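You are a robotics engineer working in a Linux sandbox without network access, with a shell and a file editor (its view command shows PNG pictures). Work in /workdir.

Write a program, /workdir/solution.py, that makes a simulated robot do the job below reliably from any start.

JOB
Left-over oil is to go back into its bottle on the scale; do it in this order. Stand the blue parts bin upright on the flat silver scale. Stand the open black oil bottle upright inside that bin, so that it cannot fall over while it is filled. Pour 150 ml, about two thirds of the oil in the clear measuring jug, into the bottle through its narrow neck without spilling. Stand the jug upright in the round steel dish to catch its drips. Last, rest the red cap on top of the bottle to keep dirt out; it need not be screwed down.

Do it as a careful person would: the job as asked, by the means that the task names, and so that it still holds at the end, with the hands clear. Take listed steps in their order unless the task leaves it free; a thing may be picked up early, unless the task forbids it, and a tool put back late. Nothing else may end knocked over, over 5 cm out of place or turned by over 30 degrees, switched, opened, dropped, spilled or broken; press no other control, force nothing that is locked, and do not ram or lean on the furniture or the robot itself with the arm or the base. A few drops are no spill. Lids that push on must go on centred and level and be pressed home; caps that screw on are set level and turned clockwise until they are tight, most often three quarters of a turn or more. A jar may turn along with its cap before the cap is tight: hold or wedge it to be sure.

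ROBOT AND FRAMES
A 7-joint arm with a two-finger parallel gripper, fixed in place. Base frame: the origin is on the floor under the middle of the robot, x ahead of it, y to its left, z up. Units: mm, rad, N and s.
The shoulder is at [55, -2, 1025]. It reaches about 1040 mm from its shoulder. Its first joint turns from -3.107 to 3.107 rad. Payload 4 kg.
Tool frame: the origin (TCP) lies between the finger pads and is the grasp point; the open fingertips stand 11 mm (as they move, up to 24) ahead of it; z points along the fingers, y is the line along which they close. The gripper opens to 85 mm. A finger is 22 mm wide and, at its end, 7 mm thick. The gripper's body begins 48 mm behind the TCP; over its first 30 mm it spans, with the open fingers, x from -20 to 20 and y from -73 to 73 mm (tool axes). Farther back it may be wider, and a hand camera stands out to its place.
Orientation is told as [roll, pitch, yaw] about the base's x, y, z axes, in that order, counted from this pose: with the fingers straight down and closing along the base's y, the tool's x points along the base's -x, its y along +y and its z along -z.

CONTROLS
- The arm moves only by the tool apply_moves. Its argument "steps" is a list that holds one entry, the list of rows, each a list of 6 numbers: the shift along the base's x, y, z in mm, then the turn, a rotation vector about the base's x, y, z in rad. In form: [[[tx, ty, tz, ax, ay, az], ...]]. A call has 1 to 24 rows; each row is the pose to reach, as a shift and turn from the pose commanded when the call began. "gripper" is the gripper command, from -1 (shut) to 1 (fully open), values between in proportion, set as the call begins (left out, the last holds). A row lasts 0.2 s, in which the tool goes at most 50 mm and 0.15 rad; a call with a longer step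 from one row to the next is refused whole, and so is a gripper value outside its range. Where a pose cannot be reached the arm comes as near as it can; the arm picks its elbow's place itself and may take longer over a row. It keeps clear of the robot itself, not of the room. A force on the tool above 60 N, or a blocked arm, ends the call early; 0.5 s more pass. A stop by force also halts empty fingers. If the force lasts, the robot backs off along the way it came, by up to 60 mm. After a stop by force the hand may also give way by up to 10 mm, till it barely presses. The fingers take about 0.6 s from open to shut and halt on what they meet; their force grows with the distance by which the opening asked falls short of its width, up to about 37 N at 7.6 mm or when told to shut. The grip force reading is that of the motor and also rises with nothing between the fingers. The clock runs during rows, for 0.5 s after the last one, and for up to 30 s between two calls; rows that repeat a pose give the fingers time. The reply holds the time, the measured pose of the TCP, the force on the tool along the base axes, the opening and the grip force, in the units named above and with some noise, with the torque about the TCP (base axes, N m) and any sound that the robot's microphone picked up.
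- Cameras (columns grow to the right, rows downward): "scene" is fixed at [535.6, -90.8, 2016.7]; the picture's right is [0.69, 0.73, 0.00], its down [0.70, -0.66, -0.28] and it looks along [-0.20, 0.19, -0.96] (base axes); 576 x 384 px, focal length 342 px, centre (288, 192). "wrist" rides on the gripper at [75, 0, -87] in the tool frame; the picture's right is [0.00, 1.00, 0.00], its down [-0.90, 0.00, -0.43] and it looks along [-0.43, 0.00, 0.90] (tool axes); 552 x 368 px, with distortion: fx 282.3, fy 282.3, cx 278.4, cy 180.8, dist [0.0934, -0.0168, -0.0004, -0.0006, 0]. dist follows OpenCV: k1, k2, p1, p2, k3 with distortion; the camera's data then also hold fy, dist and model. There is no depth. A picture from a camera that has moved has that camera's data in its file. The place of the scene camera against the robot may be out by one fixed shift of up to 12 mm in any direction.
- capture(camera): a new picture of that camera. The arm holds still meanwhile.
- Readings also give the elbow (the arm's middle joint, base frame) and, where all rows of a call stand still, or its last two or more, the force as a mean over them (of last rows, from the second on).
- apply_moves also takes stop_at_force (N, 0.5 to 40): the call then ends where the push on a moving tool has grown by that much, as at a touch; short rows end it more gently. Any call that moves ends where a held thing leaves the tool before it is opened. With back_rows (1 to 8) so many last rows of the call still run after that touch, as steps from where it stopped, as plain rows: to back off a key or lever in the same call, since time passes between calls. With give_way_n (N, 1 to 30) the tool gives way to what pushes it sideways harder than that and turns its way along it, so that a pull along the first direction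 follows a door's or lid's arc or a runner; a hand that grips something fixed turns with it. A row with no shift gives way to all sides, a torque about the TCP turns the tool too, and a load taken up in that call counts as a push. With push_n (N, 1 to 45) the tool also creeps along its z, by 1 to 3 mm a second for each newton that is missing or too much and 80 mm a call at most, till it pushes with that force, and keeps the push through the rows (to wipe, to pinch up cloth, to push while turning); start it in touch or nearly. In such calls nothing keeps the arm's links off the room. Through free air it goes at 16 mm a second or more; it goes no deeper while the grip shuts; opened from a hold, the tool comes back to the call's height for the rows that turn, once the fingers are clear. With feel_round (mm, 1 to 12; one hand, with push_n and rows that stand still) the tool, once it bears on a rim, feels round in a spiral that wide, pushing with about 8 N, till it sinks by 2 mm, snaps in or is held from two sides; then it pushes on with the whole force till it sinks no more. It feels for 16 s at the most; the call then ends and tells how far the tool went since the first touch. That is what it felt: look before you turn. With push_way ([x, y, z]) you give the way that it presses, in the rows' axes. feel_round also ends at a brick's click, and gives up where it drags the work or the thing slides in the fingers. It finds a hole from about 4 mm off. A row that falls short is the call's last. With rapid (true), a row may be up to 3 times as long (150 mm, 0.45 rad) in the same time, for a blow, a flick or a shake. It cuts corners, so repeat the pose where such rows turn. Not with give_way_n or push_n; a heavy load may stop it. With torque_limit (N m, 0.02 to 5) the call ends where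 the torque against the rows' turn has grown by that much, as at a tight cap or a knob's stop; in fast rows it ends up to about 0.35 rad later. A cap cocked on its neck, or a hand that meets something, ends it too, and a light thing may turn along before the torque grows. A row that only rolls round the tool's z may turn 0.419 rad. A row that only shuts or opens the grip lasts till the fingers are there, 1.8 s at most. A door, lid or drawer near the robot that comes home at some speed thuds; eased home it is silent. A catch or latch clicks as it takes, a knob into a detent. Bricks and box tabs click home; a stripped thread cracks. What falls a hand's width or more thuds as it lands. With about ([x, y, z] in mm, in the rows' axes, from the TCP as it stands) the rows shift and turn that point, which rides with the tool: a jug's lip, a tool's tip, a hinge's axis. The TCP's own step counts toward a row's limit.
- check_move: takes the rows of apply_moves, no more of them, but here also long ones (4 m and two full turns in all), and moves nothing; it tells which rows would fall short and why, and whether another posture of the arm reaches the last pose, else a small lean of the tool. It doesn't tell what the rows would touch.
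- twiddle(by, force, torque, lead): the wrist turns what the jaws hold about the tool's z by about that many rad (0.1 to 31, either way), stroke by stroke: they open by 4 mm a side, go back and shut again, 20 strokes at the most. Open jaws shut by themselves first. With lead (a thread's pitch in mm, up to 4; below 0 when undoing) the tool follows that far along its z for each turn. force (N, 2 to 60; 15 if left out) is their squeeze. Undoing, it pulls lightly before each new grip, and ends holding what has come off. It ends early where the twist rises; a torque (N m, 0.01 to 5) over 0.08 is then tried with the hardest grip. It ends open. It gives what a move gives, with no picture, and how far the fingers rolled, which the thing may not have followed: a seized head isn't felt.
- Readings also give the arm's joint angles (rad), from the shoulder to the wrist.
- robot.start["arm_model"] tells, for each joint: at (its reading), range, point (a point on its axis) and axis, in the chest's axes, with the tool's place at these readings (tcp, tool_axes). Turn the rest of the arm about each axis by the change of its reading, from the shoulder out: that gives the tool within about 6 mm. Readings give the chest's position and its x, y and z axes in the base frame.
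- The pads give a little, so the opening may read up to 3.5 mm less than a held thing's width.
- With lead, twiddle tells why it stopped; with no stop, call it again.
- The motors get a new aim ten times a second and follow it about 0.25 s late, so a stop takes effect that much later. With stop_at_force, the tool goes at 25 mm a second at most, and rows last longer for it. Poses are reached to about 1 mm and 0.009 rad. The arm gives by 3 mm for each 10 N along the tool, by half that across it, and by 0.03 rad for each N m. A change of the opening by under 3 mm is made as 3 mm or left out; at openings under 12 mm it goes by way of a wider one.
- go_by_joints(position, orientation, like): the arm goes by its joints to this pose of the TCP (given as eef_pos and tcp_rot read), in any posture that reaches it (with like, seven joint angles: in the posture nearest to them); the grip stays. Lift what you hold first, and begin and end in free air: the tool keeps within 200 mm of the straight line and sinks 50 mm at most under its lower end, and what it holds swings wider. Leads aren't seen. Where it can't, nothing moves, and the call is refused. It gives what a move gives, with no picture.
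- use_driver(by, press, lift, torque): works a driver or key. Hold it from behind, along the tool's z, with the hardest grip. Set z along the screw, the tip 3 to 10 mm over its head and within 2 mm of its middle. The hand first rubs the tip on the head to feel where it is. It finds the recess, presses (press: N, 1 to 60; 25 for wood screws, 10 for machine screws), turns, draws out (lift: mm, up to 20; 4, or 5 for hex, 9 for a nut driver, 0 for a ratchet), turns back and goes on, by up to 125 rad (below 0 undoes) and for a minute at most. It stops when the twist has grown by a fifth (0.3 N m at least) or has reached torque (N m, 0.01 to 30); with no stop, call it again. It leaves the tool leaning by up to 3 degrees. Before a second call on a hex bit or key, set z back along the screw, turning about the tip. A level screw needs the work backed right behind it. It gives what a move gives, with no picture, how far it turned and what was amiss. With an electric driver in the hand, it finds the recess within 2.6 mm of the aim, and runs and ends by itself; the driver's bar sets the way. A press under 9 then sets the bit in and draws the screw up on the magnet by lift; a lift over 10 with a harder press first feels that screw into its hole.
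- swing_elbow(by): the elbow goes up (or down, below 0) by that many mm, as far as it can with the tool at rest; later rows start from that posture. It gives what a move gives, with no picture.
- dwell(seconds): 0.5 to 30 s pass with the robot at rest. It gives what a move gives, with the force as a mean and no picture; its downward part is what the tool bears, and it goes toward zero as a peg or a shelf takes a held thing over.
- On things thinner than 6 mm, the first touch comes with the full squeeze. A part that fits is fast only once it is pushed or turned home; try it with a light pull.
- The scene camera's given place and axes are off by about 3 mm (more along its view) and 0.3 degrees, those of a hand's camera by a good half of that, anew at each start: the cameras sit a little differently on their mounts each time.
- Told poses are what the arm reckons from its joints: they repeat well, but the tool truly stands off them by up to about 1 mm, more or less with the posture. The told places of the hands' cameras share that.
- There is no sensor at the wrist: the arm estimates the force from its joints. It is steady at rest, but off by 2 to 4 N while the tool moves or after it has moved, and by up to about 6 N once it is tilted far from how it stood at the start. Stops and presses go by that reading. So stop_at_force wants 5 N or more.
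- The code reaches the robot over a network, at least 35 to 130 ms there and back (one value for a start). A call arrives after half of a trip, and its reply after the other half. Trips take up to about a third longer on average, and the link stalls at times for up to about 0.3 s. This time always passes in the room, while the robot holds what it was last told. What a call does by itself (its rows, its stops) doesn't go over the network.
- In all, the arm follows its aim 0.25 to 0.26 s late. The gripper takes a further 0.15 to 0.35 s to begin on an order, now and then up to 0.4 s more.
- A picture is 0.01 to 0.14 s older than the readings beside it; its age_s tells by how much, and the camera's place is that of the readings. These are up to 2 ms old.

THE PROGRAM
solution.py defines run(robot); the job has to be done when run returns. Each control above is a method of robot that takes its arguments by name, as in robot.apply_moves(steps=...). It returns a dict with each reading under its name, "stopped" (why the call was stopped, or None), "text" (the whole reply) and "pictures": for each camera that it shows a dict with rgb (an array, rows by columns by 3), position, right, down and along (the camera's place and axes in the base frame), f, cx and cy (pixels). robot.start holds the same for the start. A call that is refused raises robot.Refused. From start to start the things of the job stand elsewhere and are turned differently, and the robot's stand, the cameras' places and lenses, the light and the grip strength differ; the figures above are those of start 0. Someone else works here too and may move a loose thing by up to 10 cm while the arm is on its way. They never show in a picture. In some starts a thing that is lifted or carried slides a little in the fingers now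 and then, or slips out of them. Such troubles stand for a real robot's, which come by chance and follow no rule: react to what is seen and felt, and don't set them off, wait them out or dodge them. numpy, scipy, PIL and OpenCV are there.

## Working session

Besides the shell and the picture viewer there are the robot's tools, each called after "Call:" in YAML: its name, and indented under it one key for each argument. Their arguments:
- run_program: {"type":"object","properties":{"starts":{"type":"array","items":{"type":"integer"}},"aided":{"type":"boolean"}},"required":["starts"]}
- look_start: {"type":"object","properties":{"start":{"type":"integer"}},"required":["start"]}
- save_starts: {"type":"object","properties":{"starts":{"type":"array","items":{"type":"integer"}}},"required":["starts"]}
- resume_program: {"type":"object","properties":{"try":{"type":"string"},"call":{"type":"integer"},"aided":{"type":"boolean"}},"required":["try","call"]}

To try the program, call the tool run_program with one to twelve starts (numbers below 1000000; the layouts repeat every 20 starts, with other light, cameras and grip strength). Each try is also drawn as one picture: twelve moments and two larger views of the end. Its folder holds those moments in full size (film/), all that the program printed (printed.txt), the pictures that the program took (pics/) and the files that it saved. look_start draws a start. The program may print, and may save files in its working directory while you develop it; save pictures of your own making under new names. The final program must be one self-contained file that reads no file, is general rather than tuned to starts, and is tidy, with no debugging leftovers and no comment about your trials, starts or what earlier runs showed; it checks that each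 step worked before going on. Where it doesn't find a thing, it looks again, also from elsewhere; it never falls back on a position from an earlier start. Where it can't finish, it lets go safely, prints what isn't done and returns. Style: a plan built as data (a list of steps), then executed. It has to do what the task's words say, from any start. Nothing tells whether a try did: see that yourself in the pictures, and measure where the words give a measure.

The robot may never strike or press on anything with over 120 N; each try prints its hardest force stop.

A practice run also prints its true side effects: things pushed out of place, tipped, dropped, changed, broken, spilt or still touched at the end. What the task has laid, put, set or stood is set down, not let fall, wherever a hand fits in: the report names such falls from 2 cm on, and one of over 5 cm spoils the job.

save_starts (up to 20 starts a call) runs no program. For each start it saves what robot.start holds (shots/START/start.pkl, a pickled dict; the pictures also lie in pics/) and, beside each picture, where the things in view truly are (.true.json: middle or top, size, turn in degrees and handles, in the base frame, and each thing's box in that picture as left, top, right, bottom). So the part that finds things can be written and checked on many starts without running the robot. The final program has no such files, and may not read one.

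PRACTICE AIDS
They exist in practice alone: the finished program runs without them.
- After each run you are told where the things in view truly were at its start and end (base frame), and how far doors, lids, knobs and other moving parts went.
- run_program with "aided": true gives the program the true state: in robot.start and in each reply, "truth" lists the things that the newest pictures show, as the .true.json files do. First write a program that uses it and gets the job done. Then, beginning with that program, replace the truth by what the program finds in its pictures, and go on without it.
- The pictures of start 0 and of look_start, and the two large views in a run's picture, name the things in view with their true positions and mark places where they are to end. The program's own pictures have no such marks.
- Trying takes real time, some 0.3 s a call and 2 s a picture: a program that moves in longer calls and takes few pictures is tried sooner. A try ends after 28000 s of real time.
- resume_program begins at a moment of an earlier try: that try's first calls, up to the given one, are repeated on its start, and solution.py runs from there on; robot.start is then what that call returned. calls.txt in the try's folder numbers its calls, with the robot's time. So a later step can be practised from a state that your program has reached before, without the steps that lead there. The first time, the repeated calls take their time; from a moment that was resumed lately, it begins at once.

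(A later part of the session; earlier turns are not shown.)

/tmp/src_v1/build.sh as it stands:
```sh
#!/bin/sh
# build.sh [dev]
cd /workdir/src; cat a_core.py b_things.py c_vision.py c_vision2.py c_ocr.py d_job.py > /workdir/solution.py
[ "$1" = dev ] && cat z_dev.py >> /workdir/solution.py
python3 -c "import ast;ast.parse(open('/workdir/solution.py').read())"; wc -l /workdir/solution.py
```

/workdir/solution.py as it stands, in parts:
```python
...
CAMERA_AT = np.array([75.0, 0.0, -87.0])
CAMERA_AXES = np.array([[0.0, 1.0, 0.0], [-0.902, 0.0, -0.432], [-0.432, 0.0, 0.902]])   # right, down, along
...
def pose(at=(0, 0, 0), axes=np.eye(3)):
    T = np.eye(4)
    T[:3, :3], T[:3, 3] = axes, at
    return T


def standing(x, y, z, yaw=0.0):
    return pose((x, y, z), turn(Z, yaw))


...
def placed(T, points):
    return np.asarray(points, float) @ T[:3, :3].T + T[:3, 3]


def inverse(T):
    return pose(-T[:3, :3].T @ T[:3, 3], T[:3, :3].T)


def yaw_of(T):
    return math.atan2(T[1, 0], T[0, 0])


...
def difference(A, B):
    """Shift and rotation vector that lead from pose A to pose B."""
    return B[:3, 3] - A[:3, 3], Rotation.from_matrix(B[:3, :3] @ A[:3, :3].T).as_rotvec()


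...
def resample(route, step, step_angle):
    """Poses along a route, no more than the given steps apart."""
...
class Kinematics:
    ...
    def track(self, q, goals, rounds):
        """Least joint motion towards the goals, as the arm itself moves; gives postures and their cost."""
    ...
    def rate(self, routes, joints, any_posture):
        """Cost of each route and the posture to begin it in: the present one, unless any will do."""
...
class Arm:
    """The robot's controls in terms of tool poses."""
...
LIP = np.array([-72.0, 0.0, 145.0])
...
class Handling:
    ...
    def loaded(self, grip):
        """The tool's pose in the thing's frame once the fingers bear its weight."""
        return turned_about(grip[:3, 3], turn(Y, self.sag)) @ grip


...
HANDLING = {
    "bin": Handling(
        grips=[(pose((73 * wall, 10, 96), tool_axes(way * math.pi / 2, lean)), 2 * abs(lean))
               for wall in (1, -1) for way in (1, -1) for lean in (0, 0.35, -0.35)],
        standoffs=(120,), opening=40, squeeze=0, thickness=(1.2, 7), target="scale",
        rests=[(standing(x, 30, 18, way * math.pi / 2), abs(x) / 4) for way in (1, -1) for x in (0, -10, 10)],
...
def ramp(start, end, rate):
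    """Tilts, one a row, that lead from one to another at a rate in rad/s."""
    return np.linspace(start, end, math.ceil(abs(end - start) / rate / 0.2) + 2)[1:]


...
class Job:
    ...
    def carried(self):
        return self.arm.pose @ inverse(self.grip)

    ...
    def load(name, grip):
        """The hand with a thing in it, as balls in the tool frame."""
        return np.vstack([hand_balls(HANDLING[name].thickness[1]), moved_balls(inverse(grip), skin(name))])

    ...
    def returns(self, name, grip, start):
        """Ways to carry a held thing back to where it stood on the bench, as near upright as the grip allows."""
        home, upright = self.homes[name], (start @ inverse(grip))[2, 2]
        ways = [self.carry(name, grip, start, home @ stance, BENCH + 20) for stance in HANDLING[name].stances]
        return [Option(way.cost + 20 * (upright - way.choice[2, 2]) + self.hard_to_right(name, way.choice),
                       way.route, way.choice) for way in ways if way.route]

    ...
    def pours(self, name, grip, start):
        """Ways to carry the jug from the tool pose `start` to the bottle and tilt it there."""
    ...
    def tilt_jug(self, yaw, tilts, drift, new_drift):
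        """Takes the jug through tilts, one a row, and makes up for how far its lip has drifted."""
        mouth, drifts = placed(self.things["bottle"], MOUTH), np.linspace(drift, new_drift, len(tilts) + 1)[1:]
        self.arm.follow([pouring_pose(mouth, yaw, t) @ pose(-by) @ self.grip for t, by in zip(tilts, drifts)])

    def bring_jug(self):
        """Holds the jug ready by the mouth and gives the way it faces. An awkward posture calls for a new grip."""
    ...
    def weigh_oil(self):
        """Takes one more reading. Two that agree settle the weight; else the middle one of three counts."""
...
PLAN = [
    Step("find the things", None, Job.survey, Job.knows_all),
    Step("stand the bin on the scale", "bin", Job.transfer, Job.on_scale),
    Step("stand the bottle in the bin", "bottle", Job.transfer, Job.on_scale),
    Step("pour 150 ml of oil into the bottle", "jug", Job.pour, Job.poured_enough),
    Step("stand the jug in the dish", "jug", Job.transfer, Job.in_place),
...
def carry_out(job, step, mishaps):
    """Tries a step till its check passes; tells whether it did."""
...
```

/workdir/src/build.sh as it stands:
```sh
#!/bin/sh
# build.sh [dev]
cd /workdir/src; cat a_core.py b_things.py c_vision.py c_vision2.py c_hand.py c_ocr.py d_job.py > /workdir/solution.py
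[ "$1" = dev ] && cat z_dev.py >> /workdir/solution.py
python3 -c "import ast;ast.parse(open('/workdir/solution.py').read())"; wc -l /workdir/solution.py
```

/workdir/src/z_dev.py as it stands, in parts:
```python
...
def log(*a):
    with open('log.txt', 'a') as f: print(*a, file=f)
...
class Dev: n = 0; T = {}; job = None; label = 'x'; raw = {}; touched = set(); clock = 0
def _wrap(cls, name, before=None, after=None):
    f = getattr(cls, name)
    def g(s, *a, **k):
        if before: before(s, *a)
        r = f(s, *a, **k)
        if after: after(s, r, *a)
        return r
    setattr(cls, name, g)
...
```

Call:
run_program:
  starts: [371550,842091,196632,558273,720414,33955,907896,465137,289678,613219]

```text
start 371550: the program ran to its end; ended at 812 s after 374 calls; force stops 0; side effects: none; picture: runs/052_start371550/film.png
truly, at the start (base frame, mm): parts bin middle [212.0, 453.0, 922.0], turned -45.0 degrees; kitchen scale pan top [380.0, 324.0, 878.0], turned -45.0 degrees; motor oil bottle middle [467.0, 141.0, 971.0], turned -45.0 degrees; tub top [212.0, 453.0, 864.0], turned -45.0 degrees; measuring jug middle [633.0, 46.0, 932.0], turned -45.0 degrees; dish top [757.0, -106.0, 874.0], turned -45.0 degrees; lid middle [587.0, 233.0, 871.0], turned -45.0 degrees; kitchen scale tare button middle [346.0, 211.0, 879.0], slid to -0.0 (shut 0.0, open 2.0); kitchen scale middle [368.0, 311.0, 869.0], turned -45.0 degrees
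truly, at the end (base frame, mm): parts bin middle [382.0, 339.0, 940.0], turned -135.0 degrees; motor oil bottle middle [381.0, 340.0, 993.0], turned -20.0 degrees; measuring jug middle [764.0, -119.0, 946.0], turned -59.0 degrees; dish top [757.0, -106.0, 874.0], turned -45.0 degrees; lid middle [381.0, 340.0, 1100.0], turned -64.0 degrees; kitchen scale middle [368.0, 311.0, 869.0], turned -45.0 degrees; kitchen scale tare button middle [346.0, 211.0, 879.0], slid to -0.0 (shut 0.0, open 2.0); worn shaft seal middle [587.0, 564.0, 912.0], turned -45.0 degrees
truly, parts that move: kitchen scale tare button slides from 0 (shut) to 2 (open) mm: -0 at the start, -0 to -0 on the way, -0 at the end; shaft seal box lid turns from 0 (shut) to 150 (open) degrees: -0 at the start, -0 to -0 on the way, -0 at the end; repair kit box lid turns from 0 (shut) to 150 (open) degrees: -0 at the start, -0 to -0 on the way, -0 at the end; bearing box lid turns from 0 (shut) to 150 (open) degrees: -0 at the start, -0 to -0 on the way, -0 at the end; upper puller jaw turns from -6 (shut) to 28 (open) degrees: 21 at the start, 21 to 21 on the way, 21 at the end; front puller jaw turns from -6 (shut) to 28 (open) degrees: -0.3 at the start, -0.3 to -0.3 on the way, -0.3 at the end; puller spindle slides from -60 (shut) to 2 (open) mm: 0 at the start, 0 to 0 on the way, 0 at the end; puller screw turns from -14400 (shut) to 480 (open) degrees: -0 at the start, -0 to -0 on the way, -0 at the end
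Poured 152 ml by the scale.
All steps are done.

start 842091: the program ran to its end; ended at 695 s after 335 calls; force stops 0; side effects: none; picture: runs/052_start842091/film.png
truly, at the start (base frame, mm): parts bin middle [283.0, 453.0, 922.0], turned -45.0 degrees; kitchen scale pan top [451.0, 324.0, 878.0], turned -45.0 degrees; motor oil bottle middle [537.0, 141.0, 971.0], turned -45.0 degrees; tub top [283.0, 453.0, 864.0], turned -45.0 degrees; measuring jug middle [703.0, 46.0, 932.0], turned -45.0 degrees; dish top [827.0, -106.0, 874.0], turned -45.0 degrees; lid middle [658.0, 233.0, 871.0], turned -45.0 degrees; kitchen scale tare button middle [416.0, 211.0, 879.0], slid to -0.0 (shut 0.0, open 2.0); kitchen scale middle [438.0, 311.0, 869.0], turned -45.0 degrees
truly, at the end (base frame, mm): parts bin middle [453.0, 339.0, 940.0], turned -135.0 degrees; motor oil bottle middle [452.0, 339.0, 993.0], turned -46.0 degrees; measuring jug middle [829.0, -119.0, 946.0], turned -78.0 degrees; dish top [827.0, -106.0, 874.0], turned -45.0 degrees; lid middle [452.0, 339.0, 1100.0], turned -45.0 degrees; kitchen scale middle [438.0, 311.0, 869.0], turned -45.0 degrees; kitchen scale tare button middle [416.0, 211.0, 879.0], slid to -0.0 (shut 0.0, open 2.0)
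truly, parts that move: kitchen scale tare button slides from 0 (shut) to 2 (open) mm: -0 at the start, -0 to -0 on the way, -0 at the end; front puller jaw turns from -6 (shut) to 28 (open) degrees: -0.3 at the start, -0.3 to -0.3 on the way, -0.3 at the end; puller spindle slides from -60 (shut) to 2 (open) mm: 0 at the start, 0 to 0 on the way, 0 at the end; rear puller jaw turns from -6 (shut) to 28 (open) degrees: -0 at the start, -0 to -0 on the way, -0 at the end; shaft seal box lid turns from 0 (shut) to 150 (open) degrees: -0 at the start, -0 to -0 on the way, -0 at the end; bearing box lid turns from 0 (shut) to 150 (open) degrees: -0 at the start, -0 to -0 on the way, -0 at the end; repair kit box lid turns from 0 (shut) to 150 (open) degrees: -0 at the start, -0 to -0 on the way, -0 at the end; puller screw turns from -14400 (shut) to 480 (open) degrees: -0 at the start, -0 to -0 on the way, -0 at the end
Poured 152 ml by the scale.
All steps are done.

start 196632: the program ran to its end; ended at 633 s after 303 calls; force stops 0; side effects: none; picture: runs/052_start196632/film.png
truly, at the start (base frame, mm): parts bin middle [106.0, 488.0, 922.0], turned -45.0 degrees; kitchen scale pan top [274.0, 359.0, 878.0], turned -45.0 degrees; motor oil bottle middle [361.0, 177.0, 971.0], turned -45.0 degrees; tub top [106.0, 488.0, 864.0], turned -45.0 degrees; measuring jug middle [527.0, 82.0, 932.0], turned -45.0 degrees; dish top [651.0, -71.0, 874.0], turned -45.0 degrees; lid middle [481.0, 269.0, 871.0], turned -45.0 degrees; steel parts dish middle [651.0, -71.0, 881.0], turned -45.0 degrees; kitchen scale middle [262.0, 346.0, 869.0], turned -45.0 degrees
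truly, at the end (base frame, mm): parts bin middle [277.0, 376.0, 940.0], turned -135.0 degrees; motor oil bottle middle [275.0, 376.0, 993.0], turned -45.0 degrees; measuring jug middle [658.0, -82.0, 946.0], turned -58.0 degrees; dish top [651.0, -71.0, 874.0], turned -45.0 degrees; lid middle [275.0, 376.0, 1100.0], turned -45.0 degrees; kitchen scale middle [262.0, 346.0, 869.0], turned -45.0 degrees; kitchen scale tare button middle [240.0, 247.0, 879.0], slid to -0.0 (shut 0.0, open 2.0); worn shaft seal middle [481.0, 599.0, 912.0], turned -45.0 degrees
truly, parts that move: shaft seal box lid turns from 0 (shut) to 150 (open) degrees: -0 at the start, -0 to -0 on the way, -0 at the end; kitchen scale tare button slides from 0 (shut) to 2 (open) mm: -0 at the start, -0 to -0 on the way, -0 at the end; bearing box lid turns from 0 (shut) to 150 (open) degrees: -0 at the start, -0 to -0 on the way, -0 at the end; repair kit box lid turns from 0 (shut) to 150 (open) degrees: -0 at the start, -0 to -0 on the way, -0 at the end; upper puller jaw turns from -6 (shut) to 28 (open) degrees: 21 at the start, 21 to 21 on the way, 21 at the end; front puller jaw turns from -6 (shut) to 28 (open) degrees: -0.3 at the start, -0.3 to -0.3 on the way, -0.3 at the end; puller spindle slides from -60 (shut) to 2 (open) mm: 0 at the start, 0 to 0 on the way, 0 at the end; puller screw turns from -14400 (shut) to 480 (open) degrees: -0 at the start, -0 to -0 on the way, -0 at the end
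Poured 151 ml by the scale.
All steps are done.

start 558273: the program ran to its end; ended at 648 s after 298 calls; force stops 0; side effects: none; picture: runs/052_start558273/film.png
truly, at the start (base frame, mm): parts bin middle [141.0, 523.0, 922.0], turned -45.0 degrees; kitchen scale pan top [310.0, 395.0, 878.0], turned -45.0 degrees; motor oil bottle middle [396.0, 212.0, 971.0], turned -45.0 degrees; tub top [141.0, 523.0, 864.0], turned -45.0 degrees; measuring jug middle [562.0, 117.0, 932.0], turned -45.0 degrees; dish top [686.0, -35.0, 874.0], turned -45.0 degrees; lid middle [516.0, 304.0, 871.0], turned -45.0 degrees; kitchen scale tare button middle [275.0, 282.0, 879.0], slid to -0.0 (shut 0.0, open 2.0); steel parts dish middle [686.0, -35.0, 881.0], turned -45.0 degrees; kitchen scale middle [297.0, 382.0, 869.0], turned -45.0 degrees
truly, at the end (base frame, mm): parts bin middle [318.0, 402.0, 940.0], turned -135.0 degrees; motor oil bottle middle [317.0, 403.0, 993.0], turned -46.0 degrees; measuring jug middle [686.0, -47.0, 946.0], turned -77.0 degrees; dish top [686.0, -35.0, 874.0], turned -45.0 degrees; lid middle [317.0, 403.0, 1100.0], turned -46.0 degrees; kitchen scale middle [297.0, 382.0, 869.0], turned -45.0 degrees; kitchen scale tare button middle [275.0, 282.0, 879.0], slid to -0.0 (shut 0.0, open 2.0); worn shaft seal middle [517.0, 635.0, 912.0], turned -45.0 degrees
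truly, parts that move: kitchen scale tare button slides from 0 (shut) to 2 (open) mm: -0 at the start, -0 to -0 on the way, -0 at the end; shaft seal box lid turns from 0 (shut) to 150 (open) degrees: -0 at the start, -0 to -0 on the way, -0 at the end; bearing box lid turns from 0 (shut) to 150 (open) degrees: -0 at the start, -0 to -0 on the way, -0 at the end; repair kit box lid turns from 0 (shut) to 150 (open) degrees: -0 at the start, -0 to -0 on the way, -0 at the end; upper puller jaw turns from -6 (shut) to 28 (open) degrees: 21 at the start, 21 to 21 on the way, 21 at the end; front puller jaw turns from -6 (shut) to 28 (open) degrees: -0.3 at the start, -0.3 to -0.3 on the way, -0.3 at the end; puller spindle slides from -60 (shut) to 2 (open) mm: 0 at the start, 0 to 0 on the way, 0 at the end; rear puller jaw turns from -6 (shut) to 28 (open) degrees: -0 at the start, -0 to -0 on the way, -0 at the end
Poured 153 ml by the scale.
All steps are done.

start 720414: the program ran to its end; ended at 682 s after 324 calls; force stops 0; side effects: none; picture: runs/052_start720414/film.png
truly, at the start (base frame, mm): parts bin middle [212.0, 523.0, 922.0], turned -45.0 degrees; kitchen scale pan top [380.0, 395.0, 878.0], turned -45.0 degrees; motor oil bottle middle [467.0, 212.0, 971.0], turned -45.0 degrees; tub top [212.0, 523.0, 864.0], turned -45.0 degrees; measuring jug middle [633.0, 117.0, 932.0], turned -45.0 degrees; dish top [757.0, -35.0, 874.0], turned -45.0 degrees; lid middle [587.0, 304.0, 871.0], turned -45.0 degrees; steel parts dish middle [757.0, -35.0, 881.0], turned -45.0 degrees
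truly, at the end (base frame, mm): parts bin middle [383.0, 411.0, 940.0], turned -136.0 degrees; motor oil bottle middle [381.0, 410.0, 993.0], turned -20.0 degrees; measuring jug middle [763.0, -48.0, 946.0], turned -57.0 degrees; dish top [757.0, -35.0, 874.0], turned -45.0 degrees; lid middle [381.0, 410.0, 1100.0], turned -65.0 degrees; kitchen scale middle [368.0, 382.0, 869.0], turned -45.0 degrees; kitchen scale tare button middle [346.0, 282.0, 879.0], slid to -0.0 (shut 0.0, open 2.0); worn shaft seal middle [587.0, 635.0, 912.0], turned -45.0 degrees
truly, parts that move: shaft seal box lid turns from 0 (shut) to 150 (open) degrees: -0 at the start, -0 to -0 on the way, -0 at the end; kitchen scale tare button slides from 0 (shut) to 2 (open) mm: -0 at the start, -0 to -0 on the way, -0 at the end; repair kit box lid turns from 0 (shut) to 150 (open) degrees: -0 at the start, -0 to -0 on the way, -0 at the end; bearing box lid turns from 0 (shut) to 150 (open) degrees: -0 at the start, -0 to -0 on the way, -0 at the end; upper puller jaw turns from -6 (shut) to 28 (open) degrees: 21 at the start, 21 to 21 on the way, 21 at the end; front puller jaw turns from -6 (shut) to 28 (open) degrees: -0.3 at the start, -0.3 to -0.3 on the way, -0.3 at the end; puller spindle slides from -60 (shut) to 2 (open) mm: 0 at the start, 0 to 0 on the way, 0 at the end; puller screw turns from -14400 (shut) to 480 (open) degrees: -0 at the start, -0 to -0 on the way, -0 at the end
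Poured 150 ml by the scale.
All steps are done.

start 33955: the program ran to its end; ended at 373 s after 176 calls; force stops 0; side effects: jug is still touched; picture: runs/052_start33955/film.png
truly, at the start (base frame, mm): parts bin middle [247.0, 417.0, 922.0], turned -45.0 degrees; kitchen scale pan top [416.0, 288.0, 878.0], turned -45.0 degrees; motor oil bottle middle [502.0, 106.0, 971.0], turned -45.0 degrees; tub top [247.0, 417.0, 864.0], turned -45.0 degrees; measuring jug middle [668.0, 11.0, 932.0], turned -45.0 degrees; dish top [792.0, -141.0, 874.0], turned -45.0 degrees; lid middle [622.0, 198.0, 871.0], turned -45.0 degrees; kitchen scale tare button middle [381.0, 176.0, 879.0], slid to -0.0 (shut 0.0, open 2.0); steel parts dish middle [792.0, -141.0, 881.0], turned -45.0 degrees; kitchen scale middle [403.0, 276.0, 869.0], turned -45.0 degrees
truly, at the end (base frame, mm): parts bin middle [417.0, 305.0, 940.0], turned -135.0 degrees; measuring jug middle [529.0, 242.0, 1477.0], turned -28.0 degrees; dish top [792.0, -141.0, 874.0], turned -45.0 degrees; lid middle [622.0, 198.0, 871.0], turned -45.0 degrees
truly, parts that move: kitchen scale tare button slides from 0 (shut) to 2 (open) mm: -0 at the start, -0 to -0 on the way, -0 at the end; repair kit box lid turns from 0 (shut) to 150 (open) degrees: -0 at the start, -0 to -0 on the way, -0 at the end; bearing box lid turns from 0 (shut) to 150 (open) degrees: -0 at the start, -0 to -0 on the way, -0 at the end; front puller jaw turns from -6 (shut) to 28 (open) degrees: -0.3 at the start, -0.3 to -0.3 on the way, -0.3 at the end; puller spindle slides from -60 (shut) to 2 (open) mm: 0 at the start, 0 to 0 on the way, 0 at the end; shaft seal box lid turns from 0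 (shut) to 150 (open) degrees: -0 at the start, -0 to -0 on the way, -0 at the end
Could not yet pour 150 ml of oil into the bottle: the arm fell short of a pose.
Could not yet pour 150 ml of oil into the bottle: found no way to put the jug back.
Could not yet pour 150 ml of oil into the bottle: found no way to put the jug back.
Could not yet pour 150 ml of oil into the bottle: found no way to put the jug back.
Could not yet pour 150 ml of oil into the bottle: found no way to put the jug back.
Could not yet pour 150 ml of oil into the bottle: found no way to put the jug back.
Could not yet pour 150 ml of oil into the bottle: found no way to put the jug back.
Could not yet pour 150 ml of oil into the bottle: found no way to put the jug back.
Could not yet pour 150 ml of oil into the bottle: found no way to put the jug back.
Could not yet pour 150 ml of oil into the bottle: found no way to put the jug back.
Could not yet let go and take the hand clear: found no way to put the jug back.
Could not yet let go and take the hand clear: found no way to put the jug back.
Could not yet let go and take the hand clear: found no way to put the jug back.
Could not yet let go and take the hand clear: found no way to put the jug back.
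Could not yet let go and take the hand clear: found no way to put the jug back.
Could not yet let go and take the hand clear: found no way to put the jug back.
Could not yet let go and take the hand clear: found no way to put the jug back.
Could not yet let go and take the hand clear: found no way to put the jug back.
Could not yet let go and take the hand clear: the arm fell short of a pose.
Could not yet let go and take the hand clear: the arm fell short of a pose.
Poured 0 ml by the scale.
Not done: pour 150 ml of oil into the bottle; stand the jug in the dish; rest the cap on the bottle.

start 907896: the program ran to its end; ended at 816 s after 381 calls; force stops 0; side effects: none; picture: runs/052_start907896/film.png
truly, at the start (base frame, mm): parts bin middle [177.0, 559.0, 922.0], turned -45.0 degrees; kitchen scale pan top [345.0, 430.0, 878.0], turned -45.0 degrees; motor oil bottle middle [431.0, 247.0, 971.0], turned -45.0 degrees; tub top [177.0, 559.0, 864.0], turned -45.0 degrees; measuring jug middle [597.0, 152.0, 932.0], turned -45.0 degrees; dish top [721.0, 0.0, 874.0], turned -45.0 degrees; lid middle [552.0, 339.0, 871.0], turned -45.0 degrees; kitchen scale tare button middle [310.0, 317.0, 879.0], slid to -0.0 (shut 0.0, open 2.0); steel parts dish middle [721.0, 0.0, 881.0], turned -45.0 degrees
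truly, at the end (base frame, mm): parts bin middle [348.0, 444.0, 940.0], turned -135.0 degrees; motor oil bottle middle [348.0, 443.0, 993.0], turned 134.0 degrees; measuring jug middle [724.0, -14.0, 946.0], turned -80.0 degrees; dish top [721.0, 0.0, 874.0], turned -45.0 degrees; lid middle [348.0, 443.0, 1100.0], turned -45.0 degrees; kitchen scale middle [332.0, 417.0, 869.0], turned -45.0 degrees; kitchen scale tare button middle [310.0, 317.0, 879.0], slid to -0.0 (shut 0.0, open 2.0); worn shaft seal middle [552.0, 670.0, 912.0], turned -45.0 degrees
truly, parts that move: kitchen scale tare button slides from 0 (shut) to 2 (open) mm: -0 at the start, -0 to -0 on the way, -0 at the end; shaft seal box lid turns from 0 (shut) to 150 (open) degrees: -0 at the start, -0 to -0 on the way, -0 at the end; bearing box lid turns from 0 (shut) to 150 (open) degrees: -0 at the start, -0 to -0 on the way, -0 at the end; repair kit box lid turns from 0 (shut) to 150 (open) degrees: -0 at the start, -0 to -0 on the way, -0 at the end; upper puller jaw turns from -6 (shut) to 28 (open) degrees: 21 at the start, 21 to 21 on the way, 21 at the end; front puller jaw turns from -6 (shut) to 28 (open) degrees: -0.3 at the start, -0.3 to -0.3 on the way, -0.3 at the end; puller spindle slides from -60 (shut) to 2 (open) mm: 0 at the start, 0 to 0 on the way, 0 at the end; puller screw turns from -14400 (shut) to 480 (open) degrees: -0 at the start, -0 to -0 on the way, -0 at the end
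Poured 151 ml by the scale.
All steps are done.

start 465137: the program ran to its end; ended at 915 s after 423 calls; force stops 0; side effects: none; picture: runs/052_start465137/film.png
truly, at the start (base frame, mm): parts bin middle [570.0, 170.0, 922.0], turned -90.0 degrees; kitchen scale pan top [598.0, -40.0, 878.0], turned -90.0 degrees; motor oil bottle middle [530.0, -230.0, 971.0], turned -90.0 degrees; tub top [570.0, 170.0, 864.0], turned -90.0 degrees; measuring jug middle [580.0, -415.0, 932.0], turned -90.0 degrees; dish top [560.0, -610.0, 874.0], turned -90.0 degrees; lid middle [680.0, -250.0, 871.0], turned -90.0 degrees; kitchen scale middle [580.0, -40.0, 869.0], turned -90.0 degrees; kitchen scale tare button middle [494.0, -95.0, 879.0], slid to -0.0 (shut 0.0, open 2.0); long nut driver middle [675.0, 326.0, 871.0], turned -90.0 degrees
truly, at the end (base frame, mm): parts bin middle [608.0, -30.0, 940.0], turned 180.0 degrees; motor oil bottle middle [605.0, -30.0, 993.0], turned -90.0 degrees; measuring jug middle [555.0, -616.0, 946.0], turned -112.0 degrees; dish top [560.0, -610.0, 874.0], turned -90.0 degrees; lid middle [605.0, -30.0, 1100.0], turned -79.0 degrees; kitchen scale middle [580.0, -40.0, 869.0], turned -90.0 degrees; kitchen scale tare button middle [494.0, -95.0, 879.0], slid to -0.0 (shut 0.0, open 2.0)
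truly, parts that move: kitchen scale tare button slides from 0 (shut) to 2 (open) mm: -0 at the start, -0 to -0 on the way, -0 at the end; repair kit box lid turns from 0 (shut) to 150 (open) degrees: -0 at the start, -0 to -0 on the way, -0 at the end; bearing box lid turns from 0 (shut) to 150 (open) degrees: -0 at the start, -0 to -0 on the way, -0 at the end; upper puller jaw turns from -6 (shut) to 28 (open) degrees: 21 at the start, 21 to 21 on the way, 21 at the end; front puller jaw turns from -6 (shut) to 28 (open) degrees: -0.3 at the start, -0.3 to -0.3 on the way, -0.3 at the end; puller spindle slides from -60 (shut) to 2 (open) mm: 0 at the start, 0 to 0 on the way, 0 at the end; puller screw turns from -14400 (shut) to 480 (open) degrees: -0 at the start, -0 to -0 on the way, -0 at the end; rear puller jaw turns from -6 (shut) to 28 (open) degrees: -0 at the start, -0 to -0 on the way, -0 at the end
Poured 152 ml by the scale.
All steps are done.

start 289678: the program ran to its end; ended at 623 s after 303 calls; force stops 0; side effects: none; picture: runs/052_start289678/film.png
truly, at the start (base frame, mm): parts bin middle [212.0, 523.0, 922.0], turned -45.0 degrees; kitchen scale pan top [380.0, 395.0, 878.0], turned -45.0 degrees; motor oil bottle middle [467.0, 212.0, 971.0], turned -45.0 degrees; tub top [212.0, 523.0, 864.0], turned -45.0 degrees; measuring jug middle [633.0, 117.0, 932.0], turned -45.0 degrees; dish top [757.0, -35.0, 874.0], turned -45.0 degrees; lid middle [587.0, 304.0, 871.0], turned -45.0 degrees; kitchen scale tare button middle [346.0, 282.0, 879.0], slid to -0.0 (shut 0.0, open 2.0)
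truly, at the end (base frame, mm): parts bin middle [382.0, 409.0, 940.0], turned -136.0 degrees; motor oil bottle middle [381.0, 408.0, 993.0], turned -20.0 degrees; measuring jug middle [761.0, -47.0, 946.0], turned -58.0 degrees; dish top [757.0, -35.0, 874.0], turned -45.0 degrees; lid middle [381.0, 408.0, 1100.0], turned -65.0 degrees; kitchen scale middle [368.0, 382.0, 869.0], turned -45.0 degrees; kitchen scale tare button middle [346.0, 282.0, 879.0], slid to -0.0 (shut 0.0, open 2.0); worn shaft seal middle [587.0, 635.0, 912.0], turned -45.0 degrees
truly, parts that move: kitchen scale tare button slides from 0 (shut) to 2 (open) mm: -0 at the start, -0 to -0 on the way, -0 at the end; shaft seal box lid turns from 0 (shut) to 150 (open) degrees: -0 at the start, -0 to -0 on the way, -0 at the end; repair kit box lid turns from 0 (shut) to 150 (open) degrees: -0 at the start, -0 to -0 on the way, -0 at the end; bearing box lid turns from 0 (shut) to 150 (open) degrees: -0 at the start, -0 to -0 on the way, -0 at the end; upper puller jaw turns from -6 (shut) to 28 (open) degrees: 21 at the start, 21 to 21 on the way, 21 at the end; front puller jaw turns from -6 (shut) to 28 (open) degrees: -0.3 at the start, -0.3 to -0.3 on the way, -0.3 at the end; puller spindle slides from -60 (shut) to 2 (open) mm: 0 at the start, 0 to 0 on the way, 0 at the end; puller screw turns from -14400 (shut) to 480 (open) degrees: -0 at the start, -0 to -0 on the way, -0 at the end
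Poured 152 ml by the scale.
All steps are done.

start 613219: the program ran to its end; ended at 1194 s after 521 calls; force stops 0; side effects: none; picture: runs/052_start613219/film.png
truly, at the start (base frame, mm): parts bin middle [247.0, 488.0, 922.0], turned -45.0 degrees; kitchen scale pan top [416.0, 359.0, 878.0], turned -45.0 degrees; motor oil bottle middle [502.0, 177.0, 971.0], turned -45.0 degrees; tub top [247.0, 488.0, 864.0], turned -45.0 degrees; measuring jug middle [668.0, 82.0, 932.0], turned -45.0 degrees; dish top [792.0, -71.0, 874.0], turned -45.0 degrees; lid middle [622.0, 269.0, 871.0], turned -45.0 degrees; kitchen scale tare button middle [381.0, 247.0, 879.0], slid to -0.0 (shut 0.0, open 2.0)
truly, at the end (base frame, mm): parts bin middle [417.0, 374.0, 940.0], turned -135.0 degrees; motor oil bottle middle [407.0, 378.0, 993.0], turned -20.0 degrees; measuring jug middle [800.0, -80.0, 946.0], turned -59.0 degrees; dish top [792.0, -71.0, 874.0], turned -45.0 degrees; lid middle [407.0, 378.0, 1100.0], turned -75.0 degrees; kitchen scale middle [403.0, 346.0, 869.0], turned -45.0 degrees; kitchen scale tare button middle [381.0, 247.0, 879.0], slid to -0.0 (shut 0.0, open 2.0); worn shaft seal middle [623.0, 599.0, 912.0], turned -45.0 degrees
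truly, parts that move: kitchen scale tare button slides from 0 (shut) to 2 (open) mm: -0 at the start, -0 to -0 on the way, -0 at the end; shaft seal box lid turns from 0 (shut) to 150 (open) degrees: -0 at the start, -0 to -0 on the way, -0 at the end; repair kit box lid turns from 0 (shut) to 150 (open) degrees: -0 at the start, -0 to -0 on the way, -0 at the end; bearing box lid turns from 0 (shut) to 150 (open) degrees: -0 at the start, -0 to -0 on the way, -0 at the end; upper puller jaw turns from -6 (shut) to 28 (open) degrees: 21 at the start, 21 to 21 on the way, 21 at the end; front puller jaw turns from -6 (shut) to 28 (open) degrees: -0.3 at the start, -0.3 to -0.3 on the way, -0.3 at the end; puller spindle slides from -60 (shut) to 2 (open) mm: 0 at the start, 0 to 0 on the way, 0 at the end; puller screw turns from -14400 (shut) to 480 (open) degrees: -0 at the start, -0 to -0 on the way, -0 at the end
Could not yet stand the jug in the dish: its check failed.
Could not yet stand the jug in the dish: the jug does not seem to be where it was.
Could not yet stand the jug in the dish: the jug met nothing beneath it.
Could not yet stand the jug in the dish: the jug met nothing beneath it.
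Could not yet stand the jug in the dish: the jug met nothing beneath it.
Could not yet stand the jug in the dish: the jug met nothing beneath it.
Could not yet stand the jug in the dish: the jug met nothing beneath it.
Could not yet stand the jug in the dish: the jug met nothing beneath it.
Could not yet stand the jug in the dish: the jug met nothing beneath it.
Poured 151 ml by the scale.
All steps are done.
```

```bash
cd /workdir/runs; sed -n 108,180p 052_start33955/calls.txt | awk '{printf "%s@%s%s ", $1, $2, ($4=="apply_moves"?"":substr($4,1,3))}'; echo; ls 052_start33955/pics | grep png | tail -14 | tr '\n' ' '; ls 052_start33955/film; cd ../src; python3 - <<'E'
import sys, glob, json
sys.path.insert(0, '/workdir')
from solution import *
np.set_printoptions(suppress=True, linewidth=200, precision=2)
cam = lambda d: pose(d['position'], Rotation.from_matrix(np.array([d['right'], d['down'], d['along']]).T).as_matrix())
mount = pose(CAMERA_AT, Rotation.from_matrix(CAMERA_AXES.T).as_matrix())
for f in sorted(glob.glob('/workdir/runs/052_start33955/pics/*_wrist.json'))[-8:]:
    T=cam(json.load(open(f)))@inverse(mount); print(f[-14:-5],T[:3,3].round(),T[:3,2],T[:3,1])
E
```

```text
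108@240.6 109@240.6cap 110@242.1 111@244.8go_ 112@246.0 113@246.1cap 114@251.5 115@257.2go_ 116@258.4 117@258.5cap 118@262.5 119@266.7go_ 120@268.9 121@270.9 122@271.0cap 123@277.4 124@277.4cap 125@281.5 126@284.3 127@286.3 128@288.1 129@291.1 130@294.1 131@296.6 132@297.6 133@302.6 134@304.0 135@310.5 136@313.0 137@313.1cap 138@315.6 139@318.1 140@319.1 141@321.4 142@323.8 143@324.8 144@329.8 145@331.1 146@331.2cap 147@334.6 148@339.1 149@339.1cap 150@341.1 151@341.2cap 152@343.2 153@343.3cap 154@344.2 155@344.3cap 156@345.2 157@349.6 158@350.8 159@352.0 160@353.3 161@354.5 162@355.7 163@357.0 164@358.2 165@359.4 166@360.6 167@361.9 168@363.2 169@364.4 170@365.7 171@367.0 172@368.4 173@369.6 174@371.2 175@372.2 176@373.2 
119_wrist.png 124_wrist.png 128_wrist.png 133_wrist.png 137_wrist.png 142_wrist.png 148_wrist.png 150_wrist.png 165_wrist.png 175_wrist.png 179_wrist.png 181_wrist.png 183_wrist.png 185_wrist.png 00_0s.png
01_29s.png
02_51s.png
03_72s.png
04_93s.png
05_106s.png
06_137s.png
07_163s.png
08_205s.png
09_257s.png
10_303s.png
11_373s.png
148_wrist [ 601. -167. 1024.] [ 0.62  0.61 -0.49] [ 0.7  -0.71  0.  ]
150_wrist [672. -96. 967.] [ 0.62  0.61 -0.49] [ 0.7  -0.71 -0.  ]
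165_wrist [306. 171. 978.] [-0.38  0.79 -0.47] [ 0.91  0.24 -0.33]
175_wrist [ 470.  265. 1221.] [ 0.42  0.76 -0.5 ] [ 0.87 -0.5  -0.04]
179_wrist [ 548.  220. 1213.] [ 0.78  0.55 -0.3 ] [ 0.52 -0.3   0.8 ]
181_wrist [ 545.  223. 1220.] [ 0.79  0.55 -0.28] [ 0.49 -0.28  0.83]
183_wrist [ 540.  225. 1228.] [ 0.79  0.54 -0.28] [ 0.47 -0.26  0.84]
185_wrist [ 540.  225. 1228.] [ 0.79  0.54 -0.28] [ 0.47 -0.26  0.84]
```

View /workdir/runs/052_start33955/film.png

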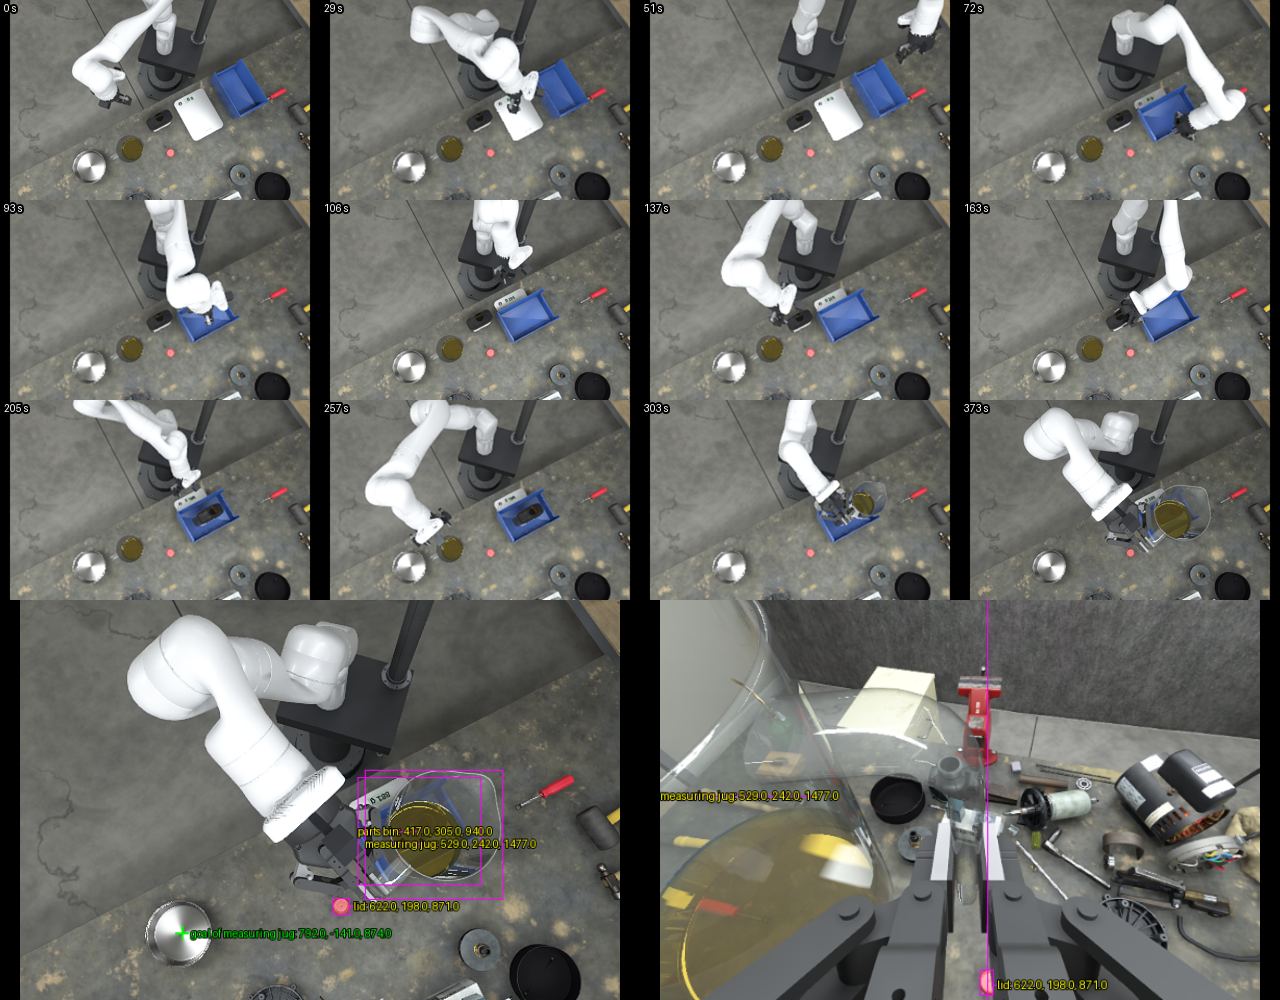

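```bash
cd /workdir/src; ./build.sh; cat >> ../solution.py <<'E'

np.set_printoptions(suppress=True, linewidth=200, precision=2)
def run(robot):
    arm = Arm(robot); m = arm.model
    print(robot.start['text'][:900]); print('low', m.low, 'high', m.high)
    pickle.dump({k: v for k, v in robot.start.items() if k != 'pictures'}, open('st.pkl', 'wb'))
    axis = np.array([0.5, 0.866, 0.0])
    for sign in (1, -1):
        print(robot.check_move(steps=[[[0, 0, 0, *(sign * axis * a)] for a in (0.02, 0.06, 0.15, 0.3)]])['text'][:700])
import pickle
E
```

```text
1659 /workdir/solution.py
```

Call:
resume_program:
  try: "052_start33955"
  call: 156

```text
start 33955: the program ran to its end; ended at 346 s after 2 calls; force stops 0; side effects: jug tipped; jug is still touched; picture: runs/053_start33955/film.png
truly, at the start (base frame, mm): parts bin middle [247.0, 417.0, 922.0], turned -45.0 degrees; kitchen scale pan top [416.0, 288.0, 878.0], turned -45.0 degrees; motor oil bottle middle [502.0, 106.0, 971.0], turned -45.0 degrees; tub top [247.0, 417.0, 864.0], turned -45.0 degrees; measuring jug middle [668.0, 11.0, 932.0], turned -45.0 degrees; dish top [792.0, -141.0, 874.0], turned -45.0 degrees; lid middle [622.0, 198.0, 871.0], turned -45.0 degrees; kitchen scale tare button middle [381.0, 176.0, 879.0], slid to -0.0 (shut 0.0, open 2.0); steel parts dish middle [792.0, -141.0, 881.0], turned -45.0 degrees; kitchen scale middle [403.0, 276.0, 869.0], turned -45.0 degrees
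truly, at the end (base frame, mm): parts bin middle [417.0, 305.0, 940.0], turned -135.0 degrees; motor oil bottle middle [416.0, 305.0, 993.0], turned -45.0 degrees; measuring jug middle [508.0, 253.0, 1161.0], turned -25.0 degrees; dish top [792.0, -141.0, 874.0], turned -45.0 degrees; lid middle [622.0, 198.0, 871.0], turned -45.0 degrees; kitchen scale middle [403.0, 276.0, 869.0], turned -45.0 degrees; shaft seal box lid middle [732.0, 520.0, 992.0], turned to -0.0 degrees (shut 0.0, open 150.0); bearing box lid middle [779.0, 464.0, 957.0], turned to -0.0 degrees (shut 0.0, open 150.0); plastic wrapper middle [789.0, 464.0, 957.0], its own corners [[745.0, 478.0, 957.0], [799.0, 420.0, 952.0], [832.0, 451.0, 952.0], [778.0, 509.0, 957.0]], 100% lying open; shaft seal box middle [734.0, 521.0, 967.0], turned -54.0 degrees; bearing box middle [780.0, 466.0, 949.0], turned -47.0 degrees; worn shaft seal middle [623.0, 529.0, 912.0], turned -45.0 degrees; repair kit box lid middle [757.0, 489.0, 940.0], turned to -0.0 degrees (shut 0.0, open 150.0)
truly, parts that move: kitchen scale tare button slides from 0 (shut) to 2 (open) mm: -0 at the start, -0 to -0 on the way, -0 at the end; repair kit box lid turns from 0 (shut) to 150 (open) degrees: -0 at the start, -0 to -0 on the way, -0 at the end; shaft seal box lid turns from 0 (shut) to 150 (open) degrees: -0 at the start, -0 to -0 on the way, -0 at the end; bearing box lid turns from 0 (shut) to 150 (open) degrees: -0 at the start, -0 to -0 on the way, -0 at the end
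clock: 345.9
eef_pos: [539.2, 225.3, 1230.8]
tcp_rot: [1.262, 0.473, -1.113]
contact_force: [-1.0, 1.1, -5.4]
ft_torque: [0.32, -0.65, 0.01]
width: 10.0
gripper_force: 29.7
joint angles: [-2.901, 0.112, -3.049, 2.103, -1.812, 0.445, 3.056]
elbow: [11.0, 7.0, 1443.1]
out of reach, approached as far as the arm can: row 1 (row 1: joint 3, 7 at its end (1 is at the shoulder); short by 5.0 mm and 0.052 rad)
joints allow a turn about the tool's z of: [6.109, 0.0]
chest position: [-0.0, -0.1, 1024.9]
chest axes: [[1.0, 0.0, 0.0], [0.0, 1.0, 0.0], [0.0, 0.0, 1.0]]
low [-3.05 -2.2  -3.05  0.03 -3.05 -2.04 -3.05] high [3.05 2.2  3.05 2.53 3.05 2.04 3.05]
every row is in reach
would fall short: row 3, 4 (row 3: joint 3, 7 at its end (1 is at the shoulder); short by 2.0 mm and 0.14 rad; another posture of the arm reaches the last pose)
```

```bash
cd /workdir/src; ./build.sh; cat >> ../solution.py <<'E'

np.set_printoptions(suppress=True, linewidth=200, precision=2)
def run(robot):
    import time
    arm = Arm(robot); m = arm.model
    axis = np.array([0.5, 0.866, 0.0])
    for sign in (1, -1):
        r = robot.check_move(steps=[[[0, 0, 0, *(sign * axis * a)] for a in (0.02, 0.06, 0.15, 0.3)]]); print({k: v for k, v in r.items() if k != 'text'})
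    job = Job(robot); job.things = {'bin': standing(417, 305, 878, -2.356), 'scale': standing(403, 276, 860, -.785), 'bottle': standing(416, 305, 882, -.785), 'jug': standing(658, 21, 860, -.785), 'dish': standing(792, -141, 860), 'cap': standing(622, 198, 860)}
    job.homes = dict(job.things); job.held = 'jug'; arm = job.arm
    grips = [HANDLING['jug'].loaded(g) for g, _ in HANDLING['jug'].grips]
    job.grip = min(grips, key=lambda g: np.linalg.norm(placed(arm.pose @ inverse(g), LIP) - (416, 305, 1119)))
    yaw = yaw_of(job.carried()); print(yaw)
    job.tilt_jug(yaw, ramp(math.acos(job.carried()[2, 2]), 0, 0.3), np.zeros(3), np.zeros(3)); print(arm.joints)
    def ask(route):
        poses = resample([arm.pose, *route], 150, 0.5)[1:]
        return robot.check_move(steps=[[np.concatenate(difference(arm.pose, T)).tolist() for T in poses]])['text'][:200]
    for o in job.returns('jug', job.grip, arm.pose):
        print('return', o.cost, arm.model.rate([o.route], arm.joints, False)[0], ask(o.route))
    for o in job.pours('jug', job.grip, arm.pose):
        c = arm.model.rate([o.route], arm.joints, False)[0]
        if c < 300: print('pour', round(math.degrees(o.choice)), round(o.cost, 1), c, ask(o.route))
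E
```

```text
1659 /workdir/solution.py
```

Call:
resume_program:
  try: "052_start33955"
  call: 156

```text
start 33955: the program ran to its end; ended at 352 s after 5 calls; force stops 0; side effects: jug is still touched; picture: runs/054_start33955/film.png
truly, at the start (base frame, mm): parts bin middle [247.0, 417.0, 922.0], turned -45.0 degrees; kitchen scale pan top [416.0, 288.0, 878.0], turned -45.0 degrees; motor oil bottle middle [502.0, 106.0, 971.0], turned -45.0 degrees; tub top [247.0, 417.0, 864.0], turned -45.0 degrees; measuring jug middle [668.0, 11.0, 932.0], turned -45.0 degrees; dish top [792.0, -141.0, 874.0], turned -45.0 degrees; lid middle [622.0, 198.0, 871.0], turned -45.0 degrees; kitchen scale tare button middle [381.0, 176.0, 879.0], slid to -0.0 (shut 0.0, open 2.0); steel parts dish middle [792.0, -141.0, 881.0], turned -45.0 degrees; kitchen scale middle [403.0, 276.0, 869.0], turned -45.0 degrees
truly, at the end (base frame, mm): parts bin middle [417.0, 305.0, 940.0], turned -135.0 degrees; motor oil bottle middle [416.0, 305.0, 993.0], turned -45.0 degrees; measuring jug middle [531.0, 243.0, 1214.0], turned -27.0 degrees; dish top [792.0, -141.0, 874.0], turned -45.0 degrees; lid middle [622.0, 198.0, 871.0], turned -45.0 degrees; kitchen scale tare button middle [381.0, 176.0, 879.0], slid to -0.0 (shut 0.0, open 2.0); kitchen scale middle [403.0, 276.0, 869.0], turned -45.0 degrees; bearing box lid middle [779.0, 464.0, 957.0], turned to -0.0 degrees (shut 0.0, open 150.0); shaft seal box lid middle [732.0, 520.0, 992.0], turned to -0.0 degrees (shut 0.0, open 150.0); plastic wrapper middle [789.0, 464.0, 957.0], its own corners [[745.0, 478.0, 957.0], [799.0, 420.0, 952.0], [832.0, 451.0, 952.0], [778.0, 509.0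, 957.0]], 100% lying open; bearing box middle [780.0, 466.0, 949.0], turned -47.0 degrees; long brass screw middle [840.0, 224.0, 863.0], turned -121.0 degrees; flange nut middle [846.0, 216.0, 863.0], turned -45.0 degrees; small spacer middle [797.0, 348.0, 863.0], turned -31.0 degrees; repair kit box lid middle [757.0, 489.0, 940.0], turned to -0.0 degrees (shut 0.0, open 150.0); shaft seal box middle [734.0, 521.0, 967.0], turned -54.0 degrees
truly, parts that move: kitchen scale tare button slides from 0 (shut) to 2 (open) mm: -0 at the start, -0 to -0 on the way, -0 at the end; shaft seal box lid turns from 0 (shut) to 150 (open) degrees: -0 at the start, -0 to -0 on the way, -0 at the end; bearing box lid turns from 0 (shut) to 150 (open) degrees: -0 at the start, -0 to -0 on the way, -0 at the end; repair kit box lid turns from 0 (shut) to 150 (open) degrees: -0 at the start, -0 to -0 on the way, -0 at the end
{'stopped': None, 'every row is in reach': '', 'pictures': {}}
{'stopped': None, 'would fall short': 'row 3, 4 (row 3: joint 3, 7 at its end (1 is at the shoulder); short by 2.0 mm and 0.14 rad; another posture of the arm reaches the last pose)', 'pictures': {}}
-0.5008935536568078
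[-2.71 -0.35 -2.31  1.49 -1.32  1.43  1.62]
return 0.0849236108862579 [387.32] would fall short: row 4, 5 (row 4: joint 1, 6 at its end (1 is at the shoulder); short by 18.0 mm and 0.017 rad; another posture of the arm reaches the last pose)
pour 315 0.3 [5.66] every row is in reach
```

```bash
cd /workdir/src; cat > z_joints.py <<'E'

# ======== joint log (development only)
_cheap = Job.cheapest
def cheapest(s, options, what, any_posture=False, least=40.0):
    b, p = _cheap(s, options, what, any_posture, least)
    if 'jug' in what or s.held == 'jug':
        m = s.arm.model; q = p[None]; path = resample(b.route, 50, .15)
        for T in path: q, c = m.track(q, T[None], 3)
        log('PLAN', what, round(b.cost, 1), m.rate([b.route], s.arm.joints, any_posture)[0].round(1), p.round(2), '->', q[0].round(2), np.round(b.choice, 2) if np.ndim(b.choice) == 0 and b.choice is not None else '')
    return b, p
Job.cheapest = cheapest
_wrap(Arm, 'move', after=lambda s, r, *a: Dev.job.held == 'jug' and log('  q', s.joints.round(2), s.pose[:3, 3].round()))
E
./build.sh dev; cat z_joints.py >> ../solution.py; cat >> ../solution.py <<'E'
def _stop(s, yaw): raise SystemExit
def run(robot):
    job = Job(robot)
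    for step in PLAN[:3]: carry_out(job, step, (Trouble,))
    job.bring_jug(); job.weigh_oil(); job.bring_jug()
E
```

```text
1733 /workdir/solution.py
```

Call:
run_program:
  starts: [33955]
  aided: true

```text
start 33955: the program ran to its end; ended at 323 s after 145 calls; force stops 0; side effects: jug is still touched; picture: runs/055_start33955/film.png
truly, at the start (base frame, mm): parts bin middle [247.0, 417.0, 922.0], turned -45.0 degrees; kitchen scale pan top [416.0, 288.0, 878.0], turned -45.0 degrees; motor oil bottle middle [502.0, 106.0, 971.0], turned -45.0 degrees; tub top [247.0, 417.0, 864.0], turned -45.0 degrees; measuring jug middle [668.0, 11.0, 932.0], turned -45.0 degrees; dish top [792.0, -141.0, 874.0], turned -45.0 degrees; lid middle [622.0, 198.0, 871.0], turned -45.0 degrees; kitchen scale tare button middle [381.0, 176.0, 879.0], slid to -0.0 (shut 0.0, open 2.0); steel parts dish middle [792.0, -141.0, 881.0], turned -45.0 degrees; kitchen scale middle [403.0, 276.0, 869.0], turned -45.0 degrees
truly, at the end (base frame, mm): parts bin middle [417.0, 304.0, 940.0], turned -135.0 degrees; motor oil bottle middle [417.0, 304.0, 993.0], turned -46.0 degrees; measuring jug middle [407.0, 311.0, 1223.0], turned -29.0 degrees; dish top [792.0, -141.0, 874.0], turned -45.0 degrees; lid middle [622.0, 198.0, 871.0], turned -45.0 degrees; kitchen scale middle [403.0, 276.0, 869.0], turned -45.0 degrees; kitchen scale tare button middle [381.0, 176.0, 879.0], slid to -0.0 (shut 0.0, open 2.0); shaft seal box lid middle [732.0, 520.0, 992.0], turned to -0.0 degrees (shut 0.0, open 150.0); worn shaft seal middle [623.0, 529.0, 912.0], turned -45.0 degrees
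truly, parts that move: kitchen scale tare button slides from 0 (shut) to 2 (open) mm: -0 at the start, -0 to -0 on the way, -0 at the end; repair kit box lid turns from 0 (shut) to 150 (open) degrees: -0 at the start, -0 to -0 on the way, -0 at the end; bearing box lid turns from 0 (shut) to 150 (open) degrees: -0 at the start, -0 to -0 on the way, -0 at the end; front puller jaw turns from -6 (shut) to 28 (open) degrees: -0.3 at the start, -0.3 to -0.3 on the way, -0.3 at the end; puller spindle slides from -60 (shut) to 2 (open) mm: 0 at the start, 0 to 0 on the way, 0 at the end; shaft seal box lid turns from 0 (shut) to 150 (open) degrees: -0 at the start, -0 to -0 on the way, -0 at the end
```

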